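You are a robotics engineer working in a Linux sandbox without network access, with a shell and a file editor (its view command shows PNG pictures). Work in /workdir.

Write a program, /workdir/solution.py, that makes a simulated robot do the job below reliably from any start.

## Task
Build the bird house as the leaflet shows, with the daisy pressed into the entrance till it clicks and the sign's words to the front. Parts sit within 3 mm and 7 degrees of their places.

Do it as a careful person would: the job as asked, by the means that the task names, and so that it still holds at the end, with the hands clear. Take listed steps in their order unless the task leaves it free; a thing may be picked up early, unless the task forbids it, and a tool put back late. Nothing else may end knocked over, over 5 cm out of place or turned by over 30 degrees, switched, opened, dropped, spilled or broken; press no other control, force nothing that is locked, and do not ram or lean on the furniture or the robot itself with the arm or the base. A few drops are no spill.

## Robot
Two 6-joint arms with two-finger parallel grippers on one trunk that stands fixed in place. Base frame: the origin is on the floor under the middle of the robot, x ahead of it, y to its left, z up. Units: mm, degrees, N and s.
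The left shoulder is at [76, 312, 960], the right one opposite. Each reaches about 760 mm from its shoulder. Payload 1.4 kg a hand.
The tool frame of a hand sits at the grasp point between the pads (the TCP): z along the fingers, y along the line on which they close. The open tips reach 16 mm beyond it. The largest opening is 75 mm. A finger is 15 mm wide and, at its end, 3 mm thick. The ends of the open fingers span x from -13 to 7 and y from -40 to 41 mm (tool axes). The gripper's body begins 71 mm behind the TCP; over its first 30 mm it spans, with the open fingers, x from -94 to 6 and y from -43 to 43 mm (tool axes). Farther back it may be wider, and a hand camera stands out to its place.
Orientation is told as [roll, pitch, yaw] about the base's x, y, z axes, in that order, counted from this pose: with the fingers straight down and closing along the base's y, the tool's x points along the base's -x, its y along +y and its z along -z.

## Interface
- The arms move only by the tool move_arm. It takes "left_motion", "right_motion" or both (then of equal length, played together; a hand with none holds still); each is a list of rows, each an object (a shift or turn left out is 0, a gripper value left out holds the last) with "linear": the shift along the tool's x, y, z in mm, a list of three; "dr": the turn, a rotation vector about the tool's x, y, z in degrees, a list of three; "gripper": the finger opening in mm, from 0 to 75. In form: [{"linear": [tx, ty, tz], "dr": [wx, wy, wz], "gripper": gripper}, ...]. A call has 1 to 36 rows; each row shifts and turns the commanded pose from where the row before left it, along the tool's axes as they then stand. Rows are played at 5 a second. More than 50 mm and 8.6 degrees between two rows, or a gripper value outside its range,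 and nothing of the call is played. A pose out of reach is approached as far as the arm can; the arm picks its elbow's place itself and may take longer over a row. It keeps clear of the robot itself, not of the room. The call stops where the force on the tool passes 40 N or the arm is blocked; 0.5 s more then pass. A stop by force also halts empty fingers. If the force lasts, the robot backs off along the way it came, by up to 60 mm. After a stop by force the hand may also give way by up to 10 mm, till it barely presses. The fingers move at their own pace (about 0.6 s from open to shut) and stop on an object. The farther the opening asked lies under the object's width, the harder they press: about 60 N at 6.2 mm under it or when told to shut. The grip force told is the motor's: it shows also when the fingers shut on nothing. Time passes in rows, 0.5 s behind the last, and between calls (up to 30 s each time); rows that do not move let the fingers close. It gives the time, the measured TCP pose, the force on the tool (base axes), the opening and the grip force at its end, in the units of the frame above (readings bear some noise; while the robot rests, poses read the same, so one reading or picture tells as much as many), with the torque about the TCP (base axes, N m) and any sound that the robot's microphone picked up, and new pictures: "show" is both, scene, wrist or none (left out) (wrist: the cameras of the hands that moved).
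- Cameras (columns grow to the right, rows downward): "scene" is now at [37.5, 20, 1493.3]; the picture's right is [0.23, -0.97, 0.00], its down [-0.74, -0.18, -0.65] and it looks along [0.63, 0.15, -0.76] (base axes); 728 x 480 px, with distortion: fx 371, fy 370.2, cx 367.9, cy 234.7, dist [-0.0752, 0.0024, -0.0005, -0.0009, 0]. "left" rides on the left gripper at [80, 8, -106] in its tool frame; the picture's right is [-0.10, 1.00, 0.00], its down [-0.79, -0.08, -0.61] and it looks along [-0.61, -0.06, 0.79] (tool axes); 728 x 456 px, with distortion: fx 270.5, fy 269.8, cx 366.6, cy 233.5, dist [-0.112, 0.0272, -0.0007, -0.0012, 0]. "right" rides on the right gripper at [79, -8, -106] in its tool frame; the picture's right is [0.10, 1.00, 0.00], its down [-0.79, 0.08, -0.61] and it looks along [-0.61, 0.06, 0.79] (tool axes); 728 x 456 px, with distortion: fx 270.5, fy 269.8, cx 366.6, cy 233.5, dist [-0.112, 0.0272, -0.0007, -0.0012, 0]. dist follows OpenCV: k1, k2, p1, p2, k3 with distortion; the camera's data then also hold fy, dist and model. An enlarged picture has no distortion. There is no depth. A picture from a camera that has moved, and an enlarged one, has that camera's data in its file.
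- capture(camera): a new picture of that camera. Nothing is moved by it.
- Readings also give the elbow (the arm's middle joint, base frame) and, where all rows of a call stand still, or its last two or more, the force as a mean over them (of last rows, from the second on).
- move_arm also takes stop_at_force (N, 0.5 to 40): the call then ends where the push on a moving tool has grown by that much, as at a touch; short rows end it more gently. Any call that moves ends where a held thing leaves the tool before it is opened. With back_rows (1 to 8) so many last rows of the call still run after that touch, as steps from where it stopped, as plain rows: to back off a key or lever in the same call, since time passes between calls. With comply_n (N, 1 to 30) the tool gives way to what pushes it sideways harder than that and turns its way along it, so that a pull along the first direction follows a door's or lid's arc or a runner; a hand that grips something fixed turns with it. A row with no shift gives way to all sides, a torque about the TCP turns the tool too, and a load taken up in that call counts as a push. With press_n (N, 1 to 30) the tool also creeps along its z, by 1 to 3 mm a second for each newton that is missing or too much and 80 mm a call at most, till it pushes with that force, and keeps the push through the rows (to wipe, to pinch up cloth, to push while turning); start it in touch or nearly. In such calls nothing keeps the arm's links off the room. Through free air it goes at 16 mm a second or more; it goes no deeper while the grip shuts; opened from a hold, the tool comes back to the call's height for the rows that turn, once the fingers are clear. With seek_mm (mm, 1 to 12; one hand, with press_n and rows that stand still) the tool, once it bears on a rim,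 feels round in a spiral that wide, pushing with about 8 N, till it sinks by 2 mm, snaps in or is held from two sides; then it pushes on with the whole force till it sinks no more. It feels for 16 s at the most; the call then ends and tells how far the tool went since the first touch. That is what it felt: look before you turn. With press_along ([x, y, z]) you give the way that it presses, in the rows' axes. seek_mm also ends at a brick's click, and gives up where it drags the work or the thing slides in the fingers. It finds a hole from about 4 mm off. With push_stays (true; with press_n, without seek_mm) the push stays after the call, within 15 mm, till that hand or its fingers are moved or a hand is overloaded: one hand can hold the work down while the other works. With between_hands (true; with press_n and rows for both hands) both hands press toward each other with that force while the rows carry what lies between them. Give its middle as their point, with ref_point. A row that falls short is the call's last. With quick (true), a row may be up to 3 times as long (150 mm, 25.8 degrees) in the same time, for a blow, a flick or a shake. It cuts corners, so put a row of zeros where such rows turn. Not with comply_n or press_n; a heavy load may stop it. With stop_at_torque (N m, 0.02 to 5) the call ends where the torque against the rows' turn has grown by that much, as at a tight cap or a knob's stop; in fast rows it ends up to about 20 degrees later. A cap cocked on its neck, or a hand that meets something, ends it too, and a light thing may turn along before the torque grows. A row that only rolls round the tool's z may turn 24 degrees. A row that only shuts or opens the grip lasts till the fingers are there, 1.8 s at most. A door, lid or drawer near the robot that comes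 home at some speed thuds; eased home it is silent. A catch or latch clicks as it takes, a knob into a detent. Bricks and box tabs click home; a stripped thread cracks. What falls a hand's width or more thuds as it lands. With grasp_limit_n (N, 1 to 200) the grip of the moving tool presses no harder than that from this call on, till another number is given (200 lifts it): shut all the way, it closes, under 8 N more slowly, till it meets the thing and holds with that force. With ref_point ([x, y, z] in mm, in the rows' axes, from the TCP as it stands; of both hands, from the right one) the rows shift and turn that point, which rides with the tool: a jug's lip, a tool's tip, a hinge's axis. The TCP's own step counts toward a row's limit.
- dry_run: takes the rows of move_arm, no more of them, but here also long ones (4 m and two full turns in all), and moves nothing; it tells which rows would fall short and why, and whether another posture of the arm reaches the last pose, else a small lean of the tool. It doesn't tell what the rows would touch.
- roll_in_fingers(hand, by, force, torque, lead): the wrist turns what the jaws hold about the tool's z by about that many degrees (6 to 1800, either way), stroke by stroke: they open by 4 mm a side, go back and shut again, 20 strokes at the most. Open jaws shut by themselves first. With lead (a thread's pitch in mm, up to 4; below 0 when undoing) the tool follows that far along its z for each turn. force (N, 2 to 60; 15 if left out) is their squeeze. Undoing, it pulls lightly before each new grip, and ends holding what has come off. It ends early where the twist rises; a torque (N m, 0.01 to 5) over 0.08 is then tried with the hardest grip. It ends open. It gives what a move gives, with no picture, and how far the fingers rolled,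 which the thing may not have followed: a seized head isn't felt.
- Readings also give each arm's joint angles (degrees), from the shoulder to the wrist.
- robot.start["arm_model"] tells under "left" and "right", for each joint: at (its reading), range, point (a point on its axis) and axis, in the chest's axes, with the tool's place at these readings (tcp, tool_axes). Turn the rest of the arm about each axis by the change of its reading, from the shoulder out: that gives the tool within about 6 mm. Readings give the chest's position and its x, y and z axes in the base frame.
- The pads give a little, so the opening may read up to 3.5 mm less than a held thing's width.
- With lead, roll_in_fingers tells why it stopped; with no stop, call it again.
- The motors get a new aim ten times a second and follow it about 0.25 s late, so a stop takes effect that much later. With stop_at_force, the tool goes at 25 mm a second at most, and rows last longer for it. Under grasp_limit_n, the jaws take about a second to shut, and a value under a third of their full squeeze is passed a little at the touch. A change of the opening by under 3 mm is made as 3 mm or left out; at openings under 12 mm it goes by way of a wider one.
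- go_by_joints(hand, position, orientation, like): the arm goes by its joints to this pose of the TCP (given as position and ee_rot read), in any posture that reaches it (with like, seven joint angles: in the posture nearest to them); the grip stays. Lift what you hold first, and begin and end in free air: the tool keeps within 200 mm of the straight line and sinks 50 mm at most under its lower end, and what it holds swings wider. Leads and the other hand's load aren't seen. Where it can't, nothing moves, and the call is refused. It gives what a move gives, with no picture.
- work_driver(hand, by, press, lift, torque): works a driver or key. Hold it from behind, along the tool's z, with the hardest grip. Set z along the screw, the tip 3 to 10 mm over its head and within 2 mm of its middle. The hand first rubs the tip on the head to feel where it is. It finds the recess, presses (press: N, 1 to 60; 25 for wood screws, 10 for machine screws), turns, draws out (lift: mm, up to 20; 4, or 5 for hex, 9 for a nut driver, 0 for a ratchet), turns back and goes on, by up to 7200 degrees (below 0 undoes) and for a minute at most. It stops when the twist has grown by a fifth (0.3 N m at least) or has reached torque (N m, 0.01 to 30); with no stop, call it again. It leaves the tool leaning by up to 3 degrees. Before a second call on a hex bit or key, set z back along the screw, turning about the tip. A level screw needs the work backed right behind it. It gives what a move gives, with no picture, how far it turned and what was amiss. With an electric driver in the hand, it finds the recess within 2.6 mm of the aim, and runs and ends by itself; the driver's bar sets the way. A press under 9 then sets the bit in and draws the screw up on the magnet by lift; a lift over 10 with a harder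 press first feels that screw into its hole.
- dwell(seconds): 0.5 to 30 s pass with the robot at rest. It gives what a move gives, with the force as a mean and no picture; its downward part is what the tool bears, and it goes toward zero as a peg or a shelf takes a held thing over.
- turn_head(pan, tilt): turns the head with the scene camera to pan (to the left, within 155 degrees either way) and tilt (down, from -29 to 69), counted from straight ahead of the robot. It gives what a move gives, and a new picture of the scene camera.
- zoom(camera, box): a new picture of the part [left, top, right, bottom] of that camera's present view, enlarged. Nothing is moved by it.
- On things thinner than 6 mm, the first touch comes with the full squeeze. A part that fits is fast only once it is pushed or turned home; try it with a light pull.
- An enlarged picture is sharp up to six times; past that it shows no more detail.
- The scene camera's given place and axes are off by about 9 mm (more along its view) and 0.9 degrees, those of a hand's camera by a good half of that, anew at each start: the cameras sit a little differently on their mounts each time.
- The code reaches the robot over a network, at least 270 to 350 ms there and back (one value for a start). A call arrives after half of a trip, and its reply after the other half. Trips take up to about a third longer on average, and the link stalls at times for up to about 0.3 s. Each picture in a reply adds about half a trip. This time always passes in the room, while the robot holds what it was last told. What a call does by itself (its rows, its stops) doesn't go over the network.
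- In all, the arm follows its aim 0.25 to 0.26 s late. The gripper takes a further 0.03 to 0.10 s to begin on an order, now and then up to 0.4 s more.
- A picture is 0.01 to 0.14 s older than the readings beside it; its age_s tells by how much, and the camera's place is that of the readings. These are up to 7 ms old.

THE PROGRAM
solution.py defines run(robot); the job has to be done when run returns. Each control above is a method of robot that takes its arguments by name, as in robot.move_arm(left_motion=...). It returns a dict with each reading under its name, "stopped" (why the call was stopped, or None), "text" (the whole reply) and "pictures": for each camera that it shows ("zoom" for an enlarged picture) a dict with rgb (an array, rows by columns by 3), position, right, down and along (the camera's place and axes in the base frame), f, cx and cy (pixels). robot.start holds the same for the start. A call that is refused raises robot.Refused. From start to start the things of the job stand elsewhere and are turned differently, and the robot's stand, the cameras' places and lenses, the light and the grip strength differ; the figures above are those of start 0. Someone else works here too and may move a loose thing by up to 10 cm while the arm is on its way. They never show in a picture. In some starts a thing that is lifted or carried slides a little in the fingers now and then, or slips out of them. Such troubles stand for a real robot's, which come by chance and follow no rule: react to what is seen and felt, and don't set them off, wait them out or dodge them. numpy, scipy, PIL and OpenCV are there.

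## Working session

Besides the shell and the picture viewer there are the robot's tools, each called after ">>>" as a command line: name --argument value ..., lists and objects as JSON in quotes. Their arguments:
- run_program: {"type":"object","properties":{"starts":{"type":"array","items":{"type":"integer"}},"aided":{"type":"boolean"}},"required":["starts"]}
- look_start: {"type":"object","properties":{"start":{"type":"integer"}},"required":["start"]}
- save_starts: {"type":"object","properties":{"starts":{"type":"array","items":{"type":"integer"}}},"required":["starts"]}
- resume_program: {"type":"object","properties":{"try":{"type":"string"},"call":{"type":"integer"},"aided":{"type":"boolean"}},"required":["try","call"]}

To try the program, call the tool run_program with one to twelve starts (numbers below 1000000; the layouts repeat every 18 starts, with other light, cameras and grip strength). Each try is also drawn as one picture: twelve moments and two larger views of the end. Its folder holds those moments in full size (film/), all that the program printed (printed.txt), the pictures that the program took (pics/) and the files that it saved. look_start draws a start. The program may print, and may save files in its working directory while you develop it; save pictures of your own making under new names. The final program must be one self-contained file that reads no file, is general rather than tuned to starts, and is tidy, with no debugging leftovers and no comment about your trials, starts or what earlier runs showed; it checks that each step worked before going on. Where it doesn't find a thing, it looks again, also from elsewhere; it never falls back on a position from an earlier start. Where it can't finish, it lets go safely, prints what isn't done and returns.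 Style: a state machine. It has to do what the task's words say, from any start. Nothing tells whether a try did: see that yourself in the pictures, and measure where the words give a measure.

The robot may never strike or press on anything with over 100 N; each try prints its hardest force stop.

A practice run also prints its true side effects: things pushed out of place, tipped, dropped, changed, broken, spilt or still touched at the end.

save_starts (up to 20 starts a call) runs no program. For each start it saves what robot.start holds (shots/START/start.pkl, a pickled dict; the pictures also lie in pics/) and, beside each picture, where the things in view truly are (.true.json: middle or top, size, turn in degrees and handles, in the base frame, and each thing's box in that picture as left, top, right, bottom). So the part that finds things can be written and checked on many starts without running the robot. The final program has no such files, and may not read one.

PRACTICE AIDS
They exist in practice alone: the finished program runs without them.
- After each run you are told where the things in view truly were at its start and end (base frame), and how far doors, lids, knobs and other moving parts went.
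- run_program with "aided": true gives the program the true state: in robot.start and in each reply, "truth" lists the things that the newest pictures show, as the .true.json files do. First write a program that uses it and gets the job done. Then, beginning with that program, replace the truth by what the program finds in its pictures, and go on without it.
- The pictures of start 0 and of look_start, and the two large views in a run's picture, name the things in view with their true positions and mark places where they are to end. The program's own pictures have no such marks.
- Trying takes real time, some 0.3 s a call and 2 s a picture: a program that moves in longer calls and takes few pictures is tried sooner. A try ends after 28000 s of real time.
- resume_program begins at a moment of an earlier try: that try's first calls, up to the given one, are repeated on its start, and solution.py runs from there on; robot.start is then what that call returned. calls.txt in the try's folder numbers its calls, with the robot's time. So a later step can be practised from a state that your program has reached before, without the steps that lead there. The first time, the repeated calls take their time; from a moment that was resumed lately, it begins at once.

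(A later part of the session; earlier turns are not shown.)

View /workdir/dev/v.png

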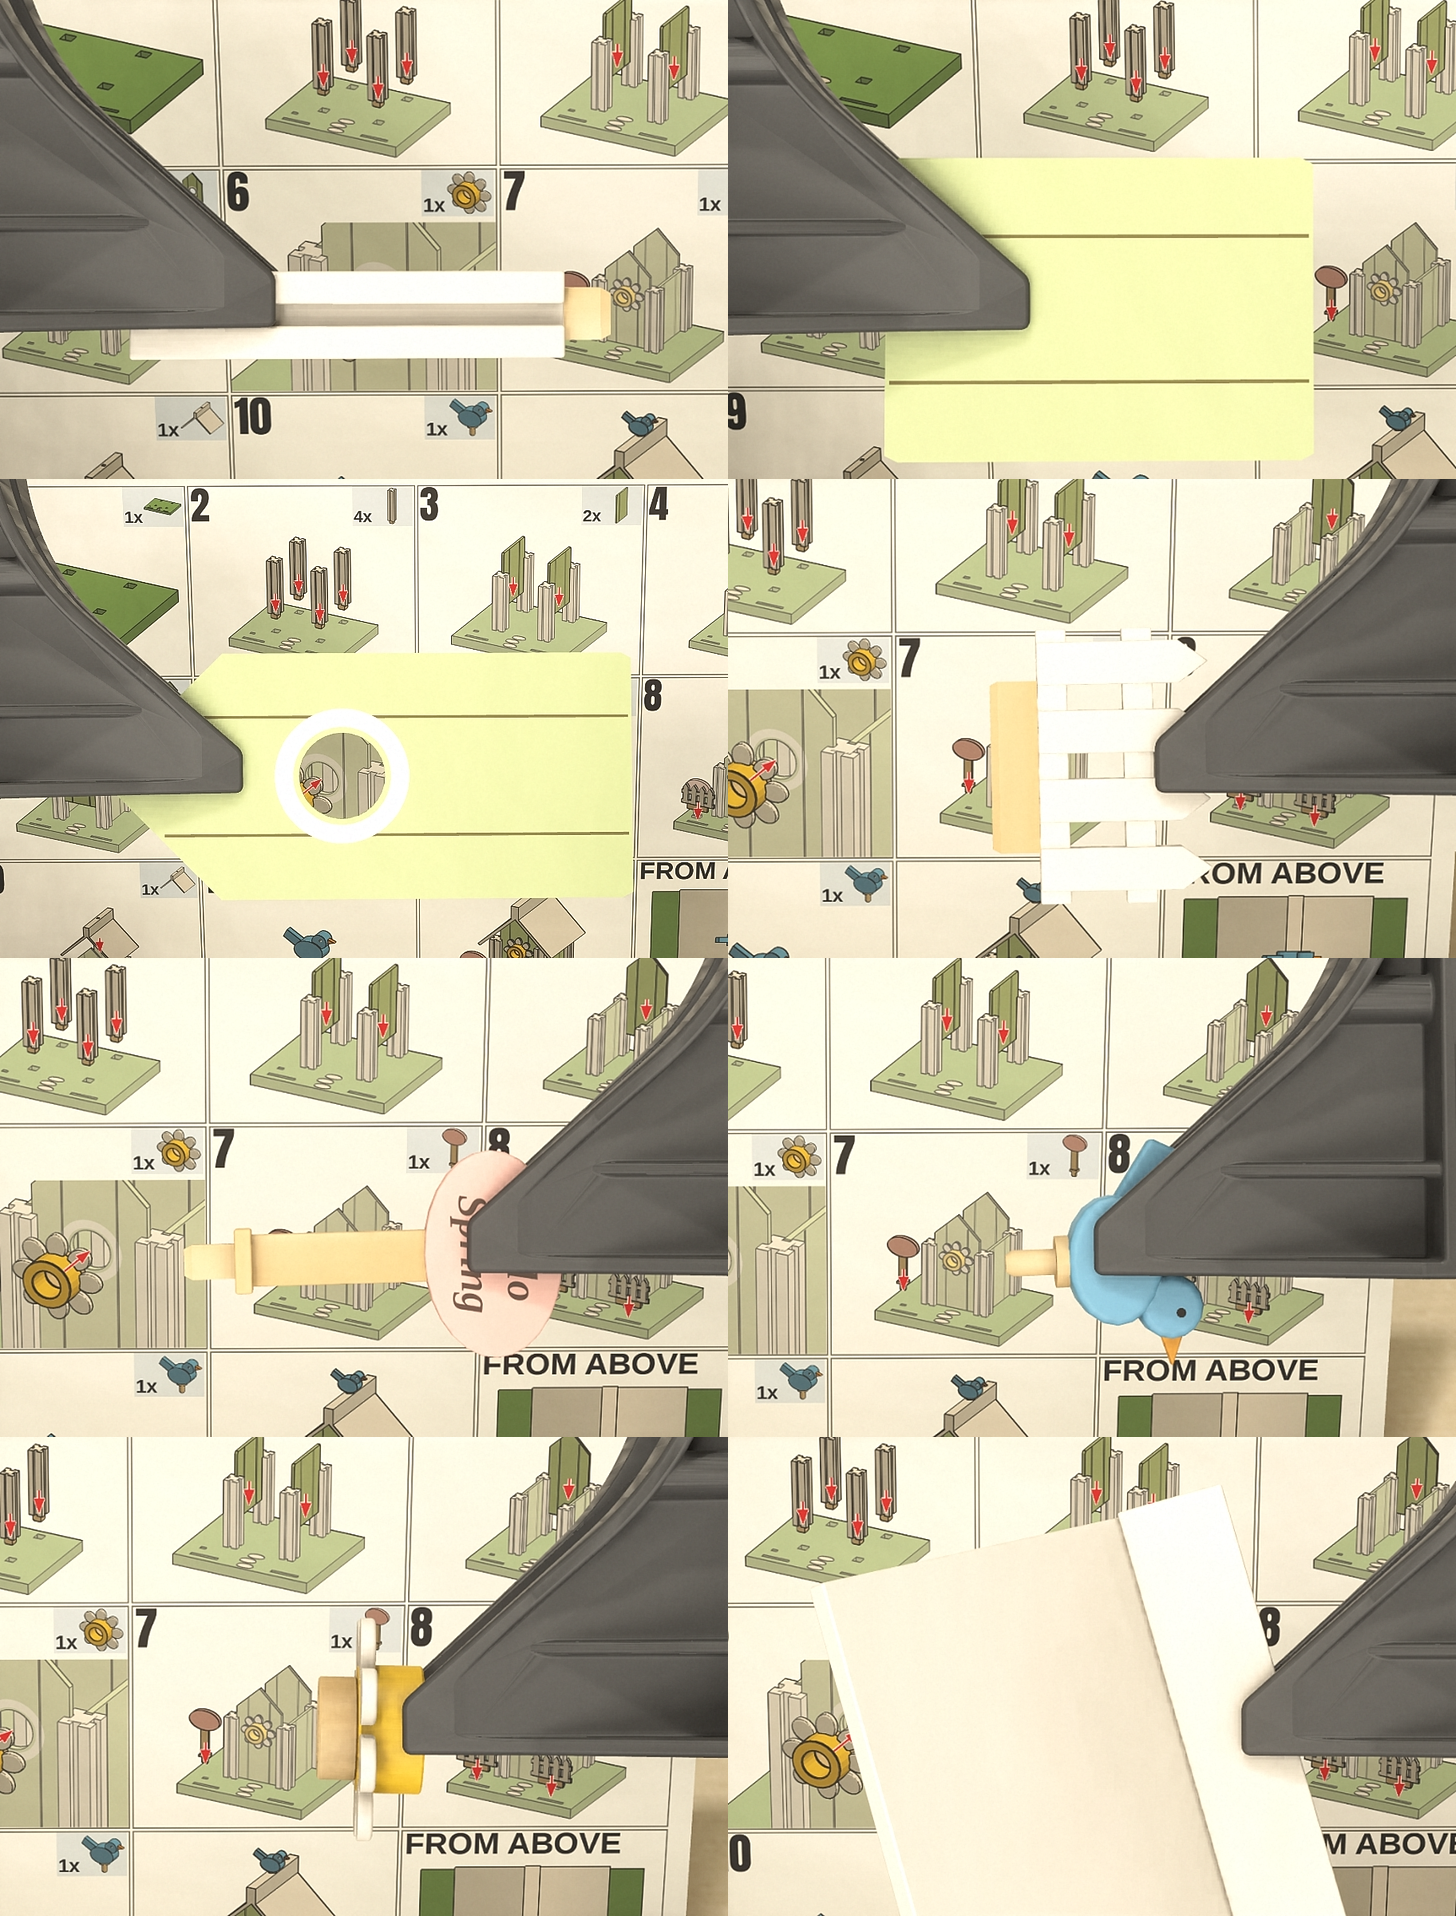

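View /workdir/dev/v2.png

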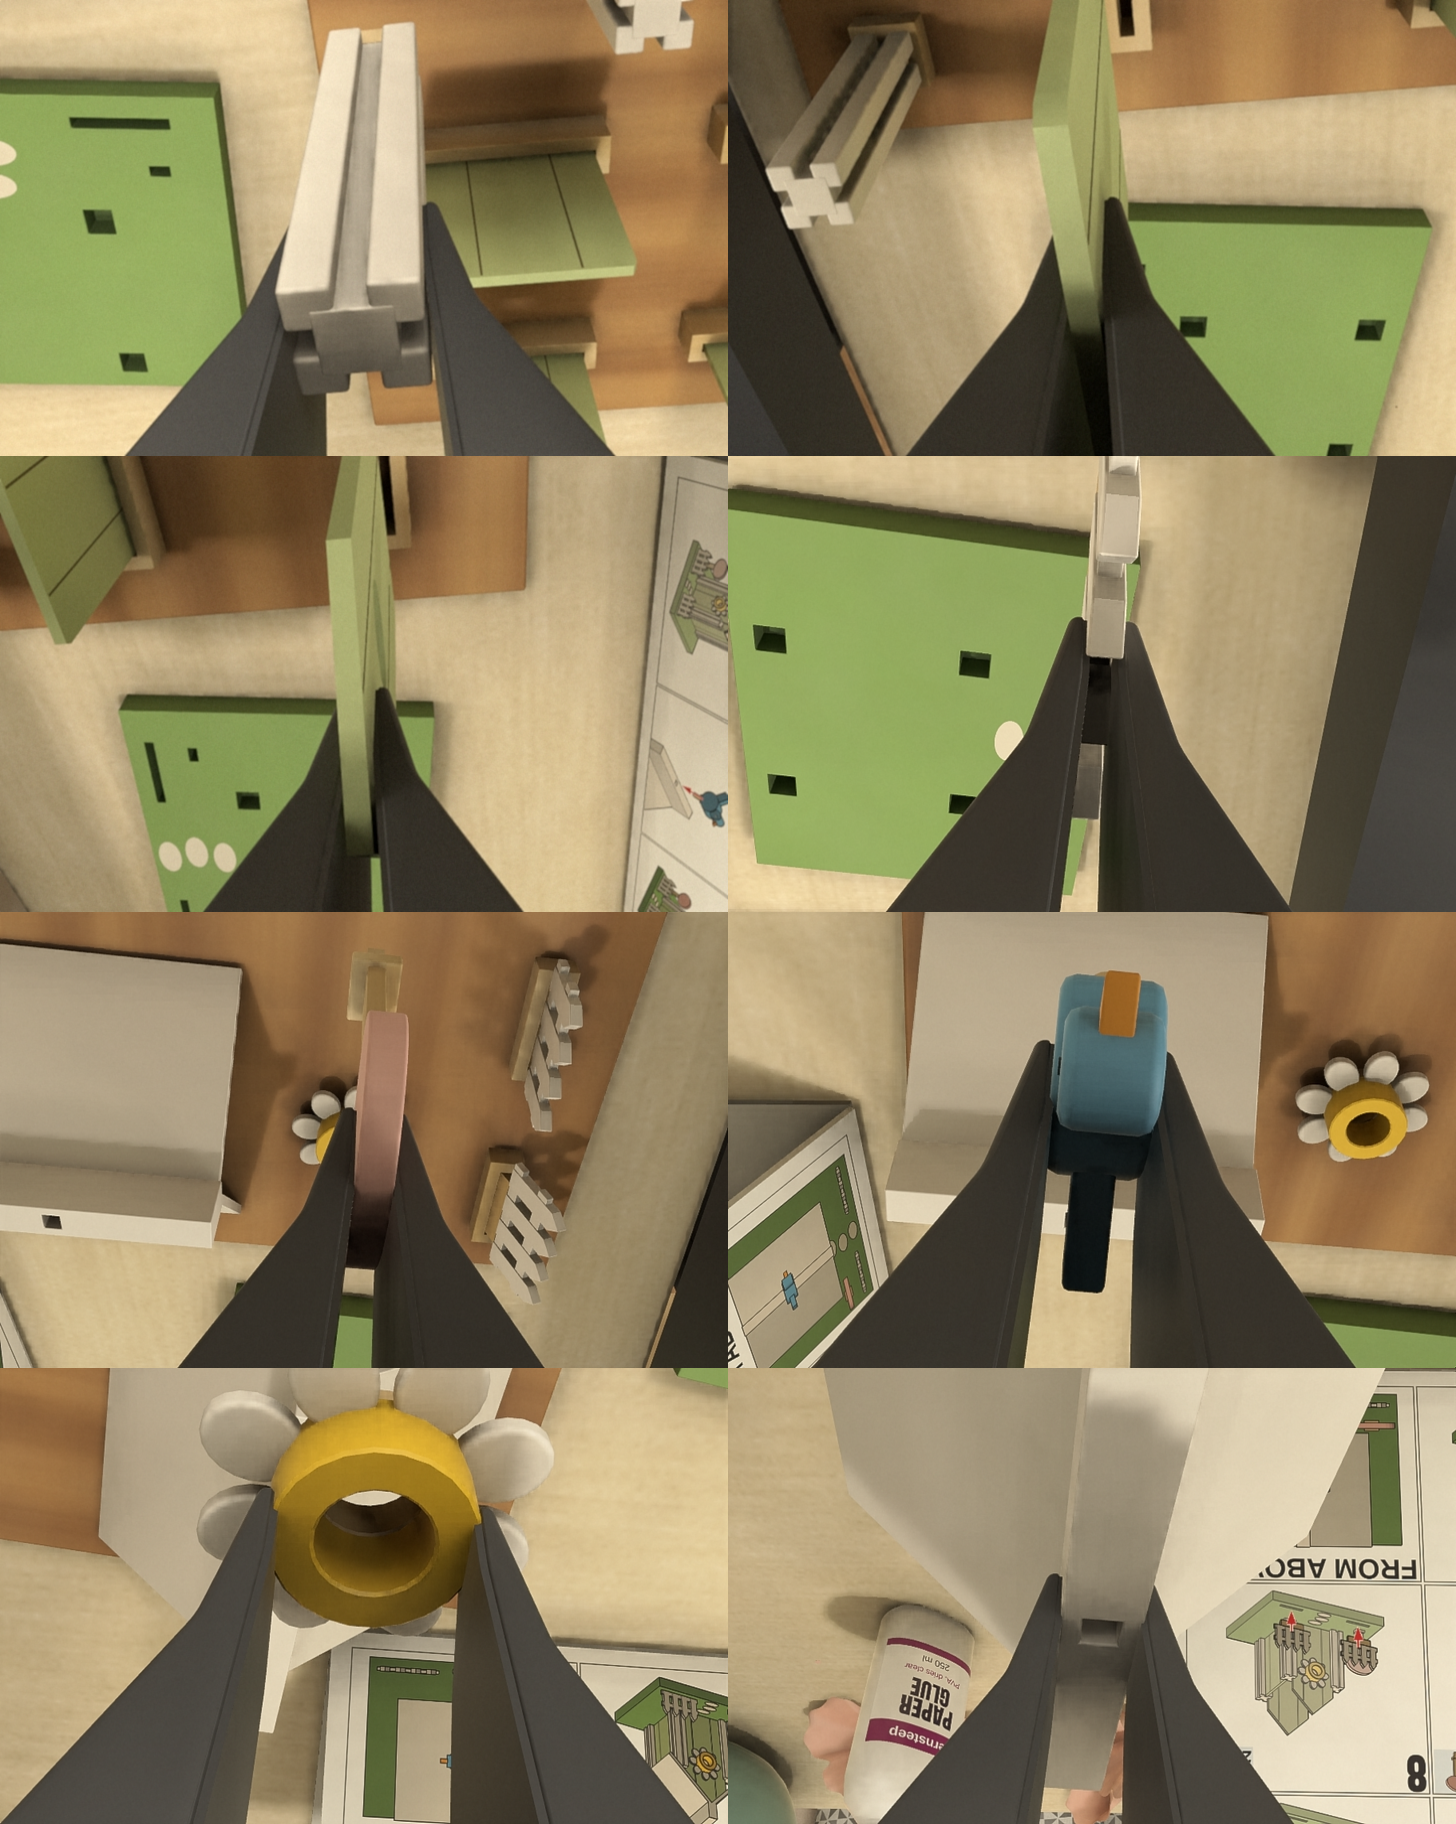

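```bash
cd /workdir && ls -la . src dev runs && cat src/a_geometry.py src/b_vision.py src/c_parts.py
```

```text
.:
total 72
drwxr-xr-x  8 agent agent  4096 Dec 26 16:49 .
drwxr-xr-x 22 root  root   4096 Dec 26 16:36 ..
drwxr-xr-x  2 agent agent  4096 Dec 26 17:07 dev
drwxr-xr-x  2 agent agent  4096 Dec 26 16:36 pics
drwxr-xr-x  8 agent agent  4096 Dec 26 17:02 runs
drwxr-xr-x 20 agent agent  4096 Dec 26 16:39 shots
-rw-r--r--  1 agent agent 32983 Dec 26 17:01 solution.py
drwxr-xr-x  2 agent agent  4096 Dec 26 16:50 src
drwxr-xr-x  3 agent agent  4096 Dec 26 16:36 start0

dev:
total 16812
drwxr-xr-x 2 agent agent    4096 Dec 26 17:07 .
drwxr-xr-x 8 agent agent    4096 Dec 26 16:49 ..
-rw-r--r-- 1 agent agent     895 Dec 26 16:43 base.py
-rw-r--r-- 1 agent agent    1983 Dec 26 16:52 cal.py
-rw-r--r-- 1 agent agent    2462 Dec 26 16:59 cal2.py
-rw-r--r-- 1 agent agent    2492 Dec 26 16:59 cal3.py
-rw-r--r-- 1 agent agent    1459 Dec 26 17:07 dv.py
-rw-r--r-- 1 agent agent    1850 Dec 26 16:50 ex.py
-rw-r--r-- 1 agent agent    1322 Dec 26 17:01 ex2.py
-rw-r--r-- 1 agent agent    1104 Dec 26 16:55 fing.py
-rw-r--r-- 1 agent agent    1974 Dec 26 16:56 fing2.py
-rw-r--r-- 1 agent agent    1388 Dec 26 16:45 kin.py
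-rw-r--r-- 1 agent agent 3285691 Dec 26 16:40 starts0.png
-rw-r--r-- 1 agent agent 3262698 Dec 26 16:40 starts1.png
-rw-r--r-- 1 agent agent 3111056 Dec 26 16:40 starts2.png
-rw-r--r-- 1 agent agent 4235753 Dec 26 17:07 v.png
-rw-r--r-- 1 agent agent 3258846 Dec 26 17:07 v2.png

runs:
total 32
drwxr-xr-x 8 agent agent 4096 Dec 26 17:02 .
drwxr-xr-x 8 agent agent 4096 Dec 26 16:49 ..
drwxr-xr-x 4 agent agent 4096 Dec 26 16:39 002_start0
drwxr-xr-x 4 agent agent 4096 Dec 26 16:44 003_start0
drwxr-xr-x 4 agent agent 4096 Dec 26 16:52 004_start0
drwxr-xr-x 4 agent agent 4096 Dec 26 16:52 004_start4
drwxr-xr-x 4 agent agent 4096 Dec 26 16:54 005_start3
drwxr-xr-x 4 agent agent 4096 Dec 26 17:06 006_start3

src:
total 44
drwxr-xr-x 2 agent agent  4096 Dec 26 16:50 .
drwxr-xr-x 8 agent agent  4096 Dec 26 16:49 ..
-rw-r--r-- 1 agent agent  7020 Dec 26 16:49 a_geometry.py
-rw-r--r-- 1 agent agent  9649 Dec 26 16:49 b_vision.py
-rw-r--r-- 1 agent agent   499 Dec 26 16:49 c_parts.py
-rw-r--r-- 1 agent agent 12161 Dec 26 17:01 d_arm.py
import itertools

import cv2
import numpy as np
from scipy.spatial.transform import Rotation

X, Y, Z = np.eye(3)


# ---------------------------------------------------------------- poses (4 x 4 matrices, mm and degrees)

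def frame(rotation=None, place=(0, 0, 0)):
    T = np.eye(4)
    if rotation is not None:
        T[:3, :3] = rotation
    T[:3, 3] = place
    return T


def shift(*v):
    return frame(None, np.ravel(v))


def turn(vector):
    """The pose that turns by a rotation vector."""
    return frame(cv2.Rodrigues(np.radians(np.asarray(vector, float)))[0])


def standing(x, y, z, yaw):
    return shift(x, y, z) @ turn(Z * yaw)


def inv(T):
    return frame(T[:3, :3].T, -T[:3, :3].T @ T[:3, 3])


def apply(T, points):
    return np.asarray(points, float) @ T[:3, :3].T + T[:3, 3]


def rotvec(T):
    return Rotation.from_matrix(T[:3, :3]).as_rotvec(degrees=True)


def yaw_of(T):
    return np.degrees(np.arctan2(T[1, 0], T[0, 0]))


def wrap(angle, period=360):
    return (angle + period / 2) % period - period / 2


def norm(v):
    return np.linalg.norm(v, axis=-1)


def unit(v):
    return v / np.maximum(norm(v), 1e-9)[..., None]


def nudge(six):
    """The pose of a small shift (first three) and turn (last three)."""
    return shift(six[:3]) @ turn(six[3:])


def offset(A, B):
    """The shift and turn from A to B, in A's axes."""
    D = inv(A) @ B
    return np.r_[D[:3, 3], rotvec(D)]


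def between(A, B, share):
    return A @ nudge(offset(A, B) * share)


def about(point, T):
    """The motion T, done about a point."""
    return shift(point) @ T @ shift(-np.asarray(point, float))


# ---------------------------------------------------------------- shapes

def rectangle(w, h, x=0.0, y=0.0):
    return np.array([(-1, -1), (1, -1), (1, 1), (-1, 1)]) * (w / 2, h / 2) + (x, y)


def oval(w, h, x=0.0, y=0.0, corners=32):
    a = np.arange(corners) * 2 * np.pi / corners
    return np.c_[np.cos(a) * w / 2 + x, np.sin(a) * h / 2 + y]


class Prism:
    """An outline (anticlockwise) drawn out along the z of its own pose; one with no depth is a flat mark."""

    def __init__(self, outline, low, high, pose=None):
        self.outline, self.low, self.high = np.asarray(outline, float), low, high
        self.pose = np.eye(4) if pose is None else pose
        self.back = inv(self.pose)

    def edges(self):
        """Rows of start, end and the normals of the two faces that meet there."""
        a = self.outline
        b = np.roll(a, -1, 0)
        n = len(a)
        out = np.c_[unit((b - a)[:, ::-1] * (1, -1)), np.zeros(n)]
        up = np.tile(Z, (n, 1))
        a0, b0, a1, b1 = (np.c_[p, np.full(n, z)] for z in (self.low, self.high) for p in (a, b))
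        rows = [(a1, b1, up, up)] if self.low == self.high else [
            (a1, b1, up, out), (a0, b0, -up, out), (a0, a1, out, np.roll(out, 1, 0))]
        rows = np.concatenate([np.stack(r, 1) for r in rows]) @ self.pose[:3, :3].T
        rows[:, :2] += self.pose[:3, 3]
        return rows

    def depth(self, points):
        """Roughly the distance of points from the surface, below 0 inside."""
        p = apply(self.back, points)
        a = self.outline
        e = np.roll(a, -1, 0) - a
        d = p[:, None, :2] - a
        t = np.clip((d * e).sum(2) / (e * e).sum(1), 0, 1)
        side = norm(d - t[..., None] * e).min(1) * np.where(self.holds(p[:, :2]), -1, 1)
        end = np.maximum(self.low - p[:, 2], p[:, 2] - self.high)
        return np.hypot(np.maximum(side, 0), np.maximum(end, 0)) + np.minimum(np.maximum(side, end), 0)

    def holds(self, p):
        a, b = self.outline, np.roll(self.outline, -1, 0)
        spans = (a[:, 1] > p[:, 1:]) != (b[:, 1] > p[:, 1:])
        slope = (b[:, 0] - a[:, 0]) / (b[:, 1] - a[:, 1] + 1e-12)
        return (spans & (p[:, :1] < a[:, 0] + (p[:, 1:] - a[:, 1]) * slope)).sum(1) % 2 == 1

    def hides(self, eye, points):
        """Which points it hides from the eye."""
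        eye, p = apply(self.back, eye), apply(self.back, points)
        ray = p - eye
        dz = np.where(np.abs(ray[:, 2]) < 1e-9, 1e-9, ray[:, 2])
        t = np.sort(np.c_[(self.low - eye[2]) / dz, (self.high - eye[2]) / dz], 1).clip(0, 1)
        near, far = (eye[:2] + ray[:, :2] * t[:, k:k + 1] for k in (0, 1))
        a = self.outline
        hit = (t[:, 1] > t[:, 0]) & (np.maximum(near, far) > a.min(0)).all(1)
        hit &= (np.minimum(near, far) < a.max(0)).all(1)
        if hit.any():
            near, way = near[hit], (far - near)[hit]
            e = np.roll(a, -1, 0) - a
            d = a - near[:, None]
            cross = way[:, :1] * e[:, 1] - way[:, 1:] * e[:, 0] + 1e-12
            s = (d[..., 0] * e[:, 1] - d[..., 1] * e[:, 0]) / cross
            u = (d[..., 0] * way[:, 1:] - d[..., 1] * way[:, :1]) / cross
            hit[hit] = ((s >= 0) & (s <= 1) & (u >= 0) & (u <= 1)).any(1) | self.holds(near)
        return hit


def block(w, d, low, high, x=0.0, y=0.0):
    return Prism(rectangle(w, d, x, y), low, high)


UPRIGHT = turn(X * 90)


def slab(outline, thick, y=0.0):
    """An outline in x and z, with its thickness along y."""
    return Prism(outline, -y - thick / 2, -y + thick / 2, UPRIGHT)


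def mark(outline, height, pose=None):
    return Prism(outline, height, height, pose)


class Shape:
    """A rigid thing: solid prisms and flat marks, with points spread along all its edges."""

    def __init__(self, solids, marks=(), spacing=3.0):
        self.solids = list(solids)
        rows = np.concatenate([p.edges() for p in self.solids + list(marks)])
        lengths = norm(rows[:, 1] - rows[:, 0])
        counts = np.maximum(1, np.round(lengths / spacing)).astype(int)
        edge = np.repeat(np.arange(len(rows)), counts)
        share = np.concatenate([(np.arange(n) + 0.5) / n for n in counts])
        a, b, n1, n2 = rows[edge].transpose(1, 0, 2)
        points = a + (b - a) * share[:, None]
        keep = np.ones(len(points), bool)
        for solid in self.solids:
            keep &= solid.depth(points + 0.05 * (n1 + n2)) > 0
        self.points, self.along = points[keep], unit(b - a)[keep]
        self.normals = np.stack([n1, n2], 1)[keep]
        self.share = (lengths / counts / spacing)[edge][keep].clip(0, 1)
        bend = (n1 * n2).sum(1)[keep]
        self.rounded = (bend > 0.85) & (bend < 0.99999)
        self.middle = (self.points.min(0) + self.points.max(0)) / 2
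        self.radius = norm(self.points - self.middle).max()

    def hides(self, pose, eye, points):
        back = inv(pose)
        eye, points = apply(back, eye), apply(back, points)
        hidden = np.zeros(len(points), bool)
        ray = unit(points - eye)
        near = norm(np.cross(ray, self.middle - eye)) < self.radius + 1
        if near.any():
            hidden[near] = np.any([solid.hides(eye, points[near]) for solid in self.solids], 0)
        return hidden

    def distance(self, pose, points):
        points = apply(inv(pose), points)
        return np.min([solid.depth(points) for solid in self.solids], 0)


# ---------------------------------------------------------------- pictures and fitting shapes to them

class View:
    """One picture with its camera."""

    def __init__(self, picture):
        self.rgb = np.asarray(picture["rgb"])
        self.height, self.width = self.rgb.shape[:2]
        axes = np.array([picture["right"], picture["down"], picture["along"]]).T
        self.pose = frame(Rotation.from_matrix(axes).as_matrix(), picture["position"])
        self.focal = np.array([picture["f"], picture.get("fy", picture["f"])])
        self.centre = np.array([picture["cx"], picture["cy"]])
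        self.dist = np.array(picture.get("dist", [0.0] * 5), float)
        self.layers = {}

    def pixels(self, points):
        """Where points, given in the camera's axes, show."""
        depth = np.maximum(points[..., 2], 1.0)
        x, y = (points[..., 0] / depth).clip(-2.5, 2.5), (points[..., 1] / depth).clip(-2.5, 2.5)
        k1, k2, p1, p2, k3 = self.dist
        r2 = x * x + y * y
        gain = 1 + r2 * (k1 + r2 * (k2 + r2 * k3))
        u = x * gain + 2 * p1 * x * y + p2 * (r2 + 2 * x * x)
        v = y * gain + 2 * p2 * x * y + p1 * (r2 + 2 * y * y)
        return np.stack([u, v], -1) * self.focal + self.centre

    def project(self, points):
        return self.pixels(apply(inv(self.pose), points))

    def rays(self, pixels):
        """The lines of sight through pixels, in the base frame."""
        p = (np.asarray(pixels, float).reshape(-1, 1, 2) - self.centre) / self.focal
        p = cv2.undistortPoints(p, np.eye(3), self.dist)[:, 0]
        return unit(np.c_[p, np.ones(len(p))]) @ self.pose[:3, :3].T

    def on_level(self, pixels, z):
        rays, eye = self.rays(pixels), self.pose[:3, 3]
        return eye + rays * ((z - eye[2]) / rays[:, 2])[:, None]

    def inside(self, pixels, margin=3):
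        return ((pixels > margin) & (pixels < (self.width - 1 - margin, self.height - 1 - margin))).all(-1)

    def tones(self, blur):
        """Log brightness and two colour contrasts, so that an edge looks alike in any light."""
        if blur not in self.layers:
            r, g, b = cv2.split(np.log(cv2.GaussianBlur(self.rgb.astype(np.float32), (0, 0), blur) + 25))
            self.layers[blur] = cv2.merge([(r + g + b) / 3, 2.0 * (g - r), 1.2 * ((r + g) / 2 - b)])
        return self.layers[blur]

    def sample(self, image, pixels):
        shape = pixels.shape[:-1]
        flat = pixels.reshape(-1, 2).astype(np.float32)
        flat = np.pad(flat, ((0, -len(flat) % 512), (0, 0))).reshape(-1, 512, 2)
        values = cv2.remap(image, flat, None, cv2.INTER_LINEAR, borderMode=cv2.BORDER_REPLICATE)
        return values.reshape(-1, *image.shape[2:])[:int(np.prod(shape))].reshape(*shape, *image.shape[2:])


class Outline:
    """The edge points of a shape that a view shows, with the way in which they move in it."""

    def __init__(self, view, shape, pose, cover=(), only=None):
        self.view = view
        local = inv(view.pose) @ pose
        eye = inv(local)[:3, 3]
        sight = unit(eye - shape.points)
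        facing = (shape.normals * sight[:, None]).sum(2)
        keep = (facing.max(1) > 0.02) & ~(shape.rounded & (facing.min(1) > 0))
        keep &= norm(np.cross(sight, shape.along)) > 0.15
        seen = apply(local, shape.points)
        keep &= view.inside(view.pixels(seen)) & (seen[:, 2] > 20)
        if only is not None:
            keep &= only(shape.points)
        index = np.flatnonzero(keep)
        lifted = shape.points[index] + 0.12 * shape.normals[index].sum(1) + 0.3 * sight[index]
        shown = ~shape.hides(np.eye(4), eye, lifted)
        lifted = apply(pose, lifted)
        for other, other_pose in cover:
            shown &= ~other.hides(other_pose, view.pose[:3, 3], lifted)
        index = index[shown]
        self.index, self.points, self.share = index, shape.points[index], shape.share[index]
        self.along = shape.along[index]
        self.place(pose)

    def place(self, pose):
        local = inv(self.view.pose) @ pose
        self.pixels = self.view.pixels(apply(local, self.points))
        self.tangent = unit(self.view.pixels(apply(local, self.points + 0.2 * self.along)) - self.pixels)
        self.normal = self.tangent[:, ::-1] * (1, -1)
        self.local = local

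    def moves(self, pose):
        """How far each point moves across its edge when the shape goes to another pose."""
        pixels = self.view.pixels(apply(inv(self.view.pose) @ pose, self.points))
        return ((pixels - self.pixels) * self.normal).sum(1)

    def profile(self, reach, blur, step=1.0):
        """The strength of an edge at each distance across each point."""
        steps = np.arange(-round(reach / step) - 1, round(reach / step) + 2) * step
        across = self.pixels[:, None] + steps[:, None] * self.normal[:, None]
        image = self.view.tones(blur)
        tones = sum(self.view.sample(image, across + k * blur * self.tangent[:, None]) for k in (-2, 0, 2)) / 3
        strength = norm(tones[:, 2:] - tones[:, :-2]) / (2 * step) * np.hypot(blur, 0.9) * 2.5
        return steps[1:-1], strength * self.view.inside(across[:, 1:-1], 1)

    def match(self, reach, blur):
        """For each point the distance to the likeliest edge, and how clear that edge is (0 to 1)."""
        step = max(0.5, blur / 2)
        steps, strength = self.profile(reach + step, blur, step)
        left, mid, right = strength[:, :-2], strength[:, 1:-1], strength[:, 2:]
        clear = mid ** 2 / (mid ** 2 + FAINT_EDGE ** 2)
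        merit = ((mid >= left) & (mid > right)) * clear * mid ** 0.25 * np.exp(-(steps[1:-1] / reach) ** 2)
        rows, best = np.arange(len(mid)), merit.argmax(1)
        left, mid, right = left[rows, best], mid[rows, best], right[rows, best]
        fine = (0.5 * (left - right) / np.minimum(left - 2 * mid + right, -1e-9)).clip(-1, 1)
        return steps[1:-1][best] + fine * step, clear[rows, best] * (merit[rows, best] > 0)


FAINT_EDGE = 0.07


class Fit:
    """Fits unknowns so that shapes meet the edges in pictures.

    Each item is (view, shape, a function from the unknowns to the shape's pose, what may cover it, which points
    count). The spread tells how far each unknown may lie from zero.
    """

    def __init__(self, items, spread):
        self.items = [tuple(item) + ((), None)[len(item) - 3:] for item in items]
        self.spread = np.array(spread, float)
        self.value = np.zeros(len(self.spread))
        self.support, self.doubt = 0.0, self.spread

    def outlines(self):
        found = [(Outline(view, shape, pose(self.value), cover, only), pose)
                 for view, shape, pose, cover, only in self.items]
        return [(outline, pose) for outline, pose in found if len(outline.points)]

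    def slopes(self, outlines):
        steps = np.diag(np.minimum(self.spread, 1.0) * 0.02)
        return np.concatenate([np.array([outline.moves(pose(self.value + step)) / step.sum() for step in steps]).T
                               for outline, pose in outlines])

    def search(self, trials, blur):
        """Goes to that one of many changes of the unknowns at which most edges are met."""
        outlines = self.outlines()
        if not outlines:
            return self
        pick = slice(None, None, 1 + sum(len(o.points) for o, _ in outlines) // 500)
        moves = np.float32(self.slopes(outlines)[pick]) @ np.float32(trials).T / (blur / 2)
        reach = min(int(np.abs(moves).max()) + 1, 300)
        strength = np.concatenate([o.profile(reach * blur / 2, blur, blur / 2)[1] for o, _ in outlines])[pick]
        share = np.concatenate([o.share for o, _ in outlines])[pick]
        clear = strength / (strength + 3 * FAINT_EDGE)
        clear = (clear - cv2.blur(clear, (21, 1))) * share[:, None]
        columns = (moves + reach + 0.5).astype(int).clip(0, 2 * reach)
        merit = np.take_along_axis(clear, columns, 1).sum(0) / share.sum()
        merit -= 0.002 * (((self.value + trials) / self.spread) ** 2).sum(1)
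        self.value = self.value + trials[merit.argmax()]
        return self

    def refine(self, reaches=(8, 5, 3, 2, 2)):
        for reach in reaches:
            outlines = self.outlines()
            if not outlines:
                self.support = 0.0
                return self
            blur = 0.8 if reach < 4 else 1.4 if reach < 10 else 2.4
            gap, clear = np.concatenate([o.match(reach, blur) for o, _ in outlines], 1)
            share = np.concatenate([o.share for o, _ in outlines])
            slopes = self.slopes(outlines)
            change = np.zeros(len(self.value))
            for scale in reach * np.array([1.0, 0.6, 0.4, 0.3, 0.3]):
                rest = gap - slopes @ change
                weight = share * clear / (1 + (rest / scale) ** 2) ** 2 / (2 * scale) ** 2
                normal = slopes.T @ (slopes * weight[:, None]) + np.diag(self.spread ** -2)
                change = np.linalg.solve(normal, slopes.T @ (weight * gap) - self.value / self.spread ** 2)
            self.value = self.value + change
            met = share * clear * (np.abs(gap - slopes @ change) < 1.0)
            self.support, self.count = met.sum() / share.sum(), met.sum()
            self.doubt = np.sqrt(np.diag(np.linalg.inv(normal)))
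        return self


def grid(*axes):
    """All combinations of values; each axis is (half its range, its step), or None for zero alone."""
    ranges = [[0.0] if axis is None else np.arange(-round(axis[0] / axis[1]), round(axis[0] / axis[1]) + 1) * axis[1]
              for axis in axes]
    return np.stack(np.meshgrid(*ranges, indexing="ij"), -1).reshape(-1, len(axes))


# ---------------------------------------------------------------- the kit (each part: x to its right, y to its back)

POST_HOLES = [(42, 64), (-42, 64), (42, -20), (-42, -20)]
PLATE = Shape([block(200, 160, -16, 0)],
              [mark(rectangle(13, 13, x, y), 0) for x, y in POST_HOLES]
              + [mark(rectangle(41, 5, x, -68), 0) for x in (-60, 60)] + [mark(rectangle(9, 5, -73.5, -46), 0)]
              + [mark(oval(24, 13, x, y, 20), 0) for x, y in ((2, -38), (-2, -54), (2, -70))])
```

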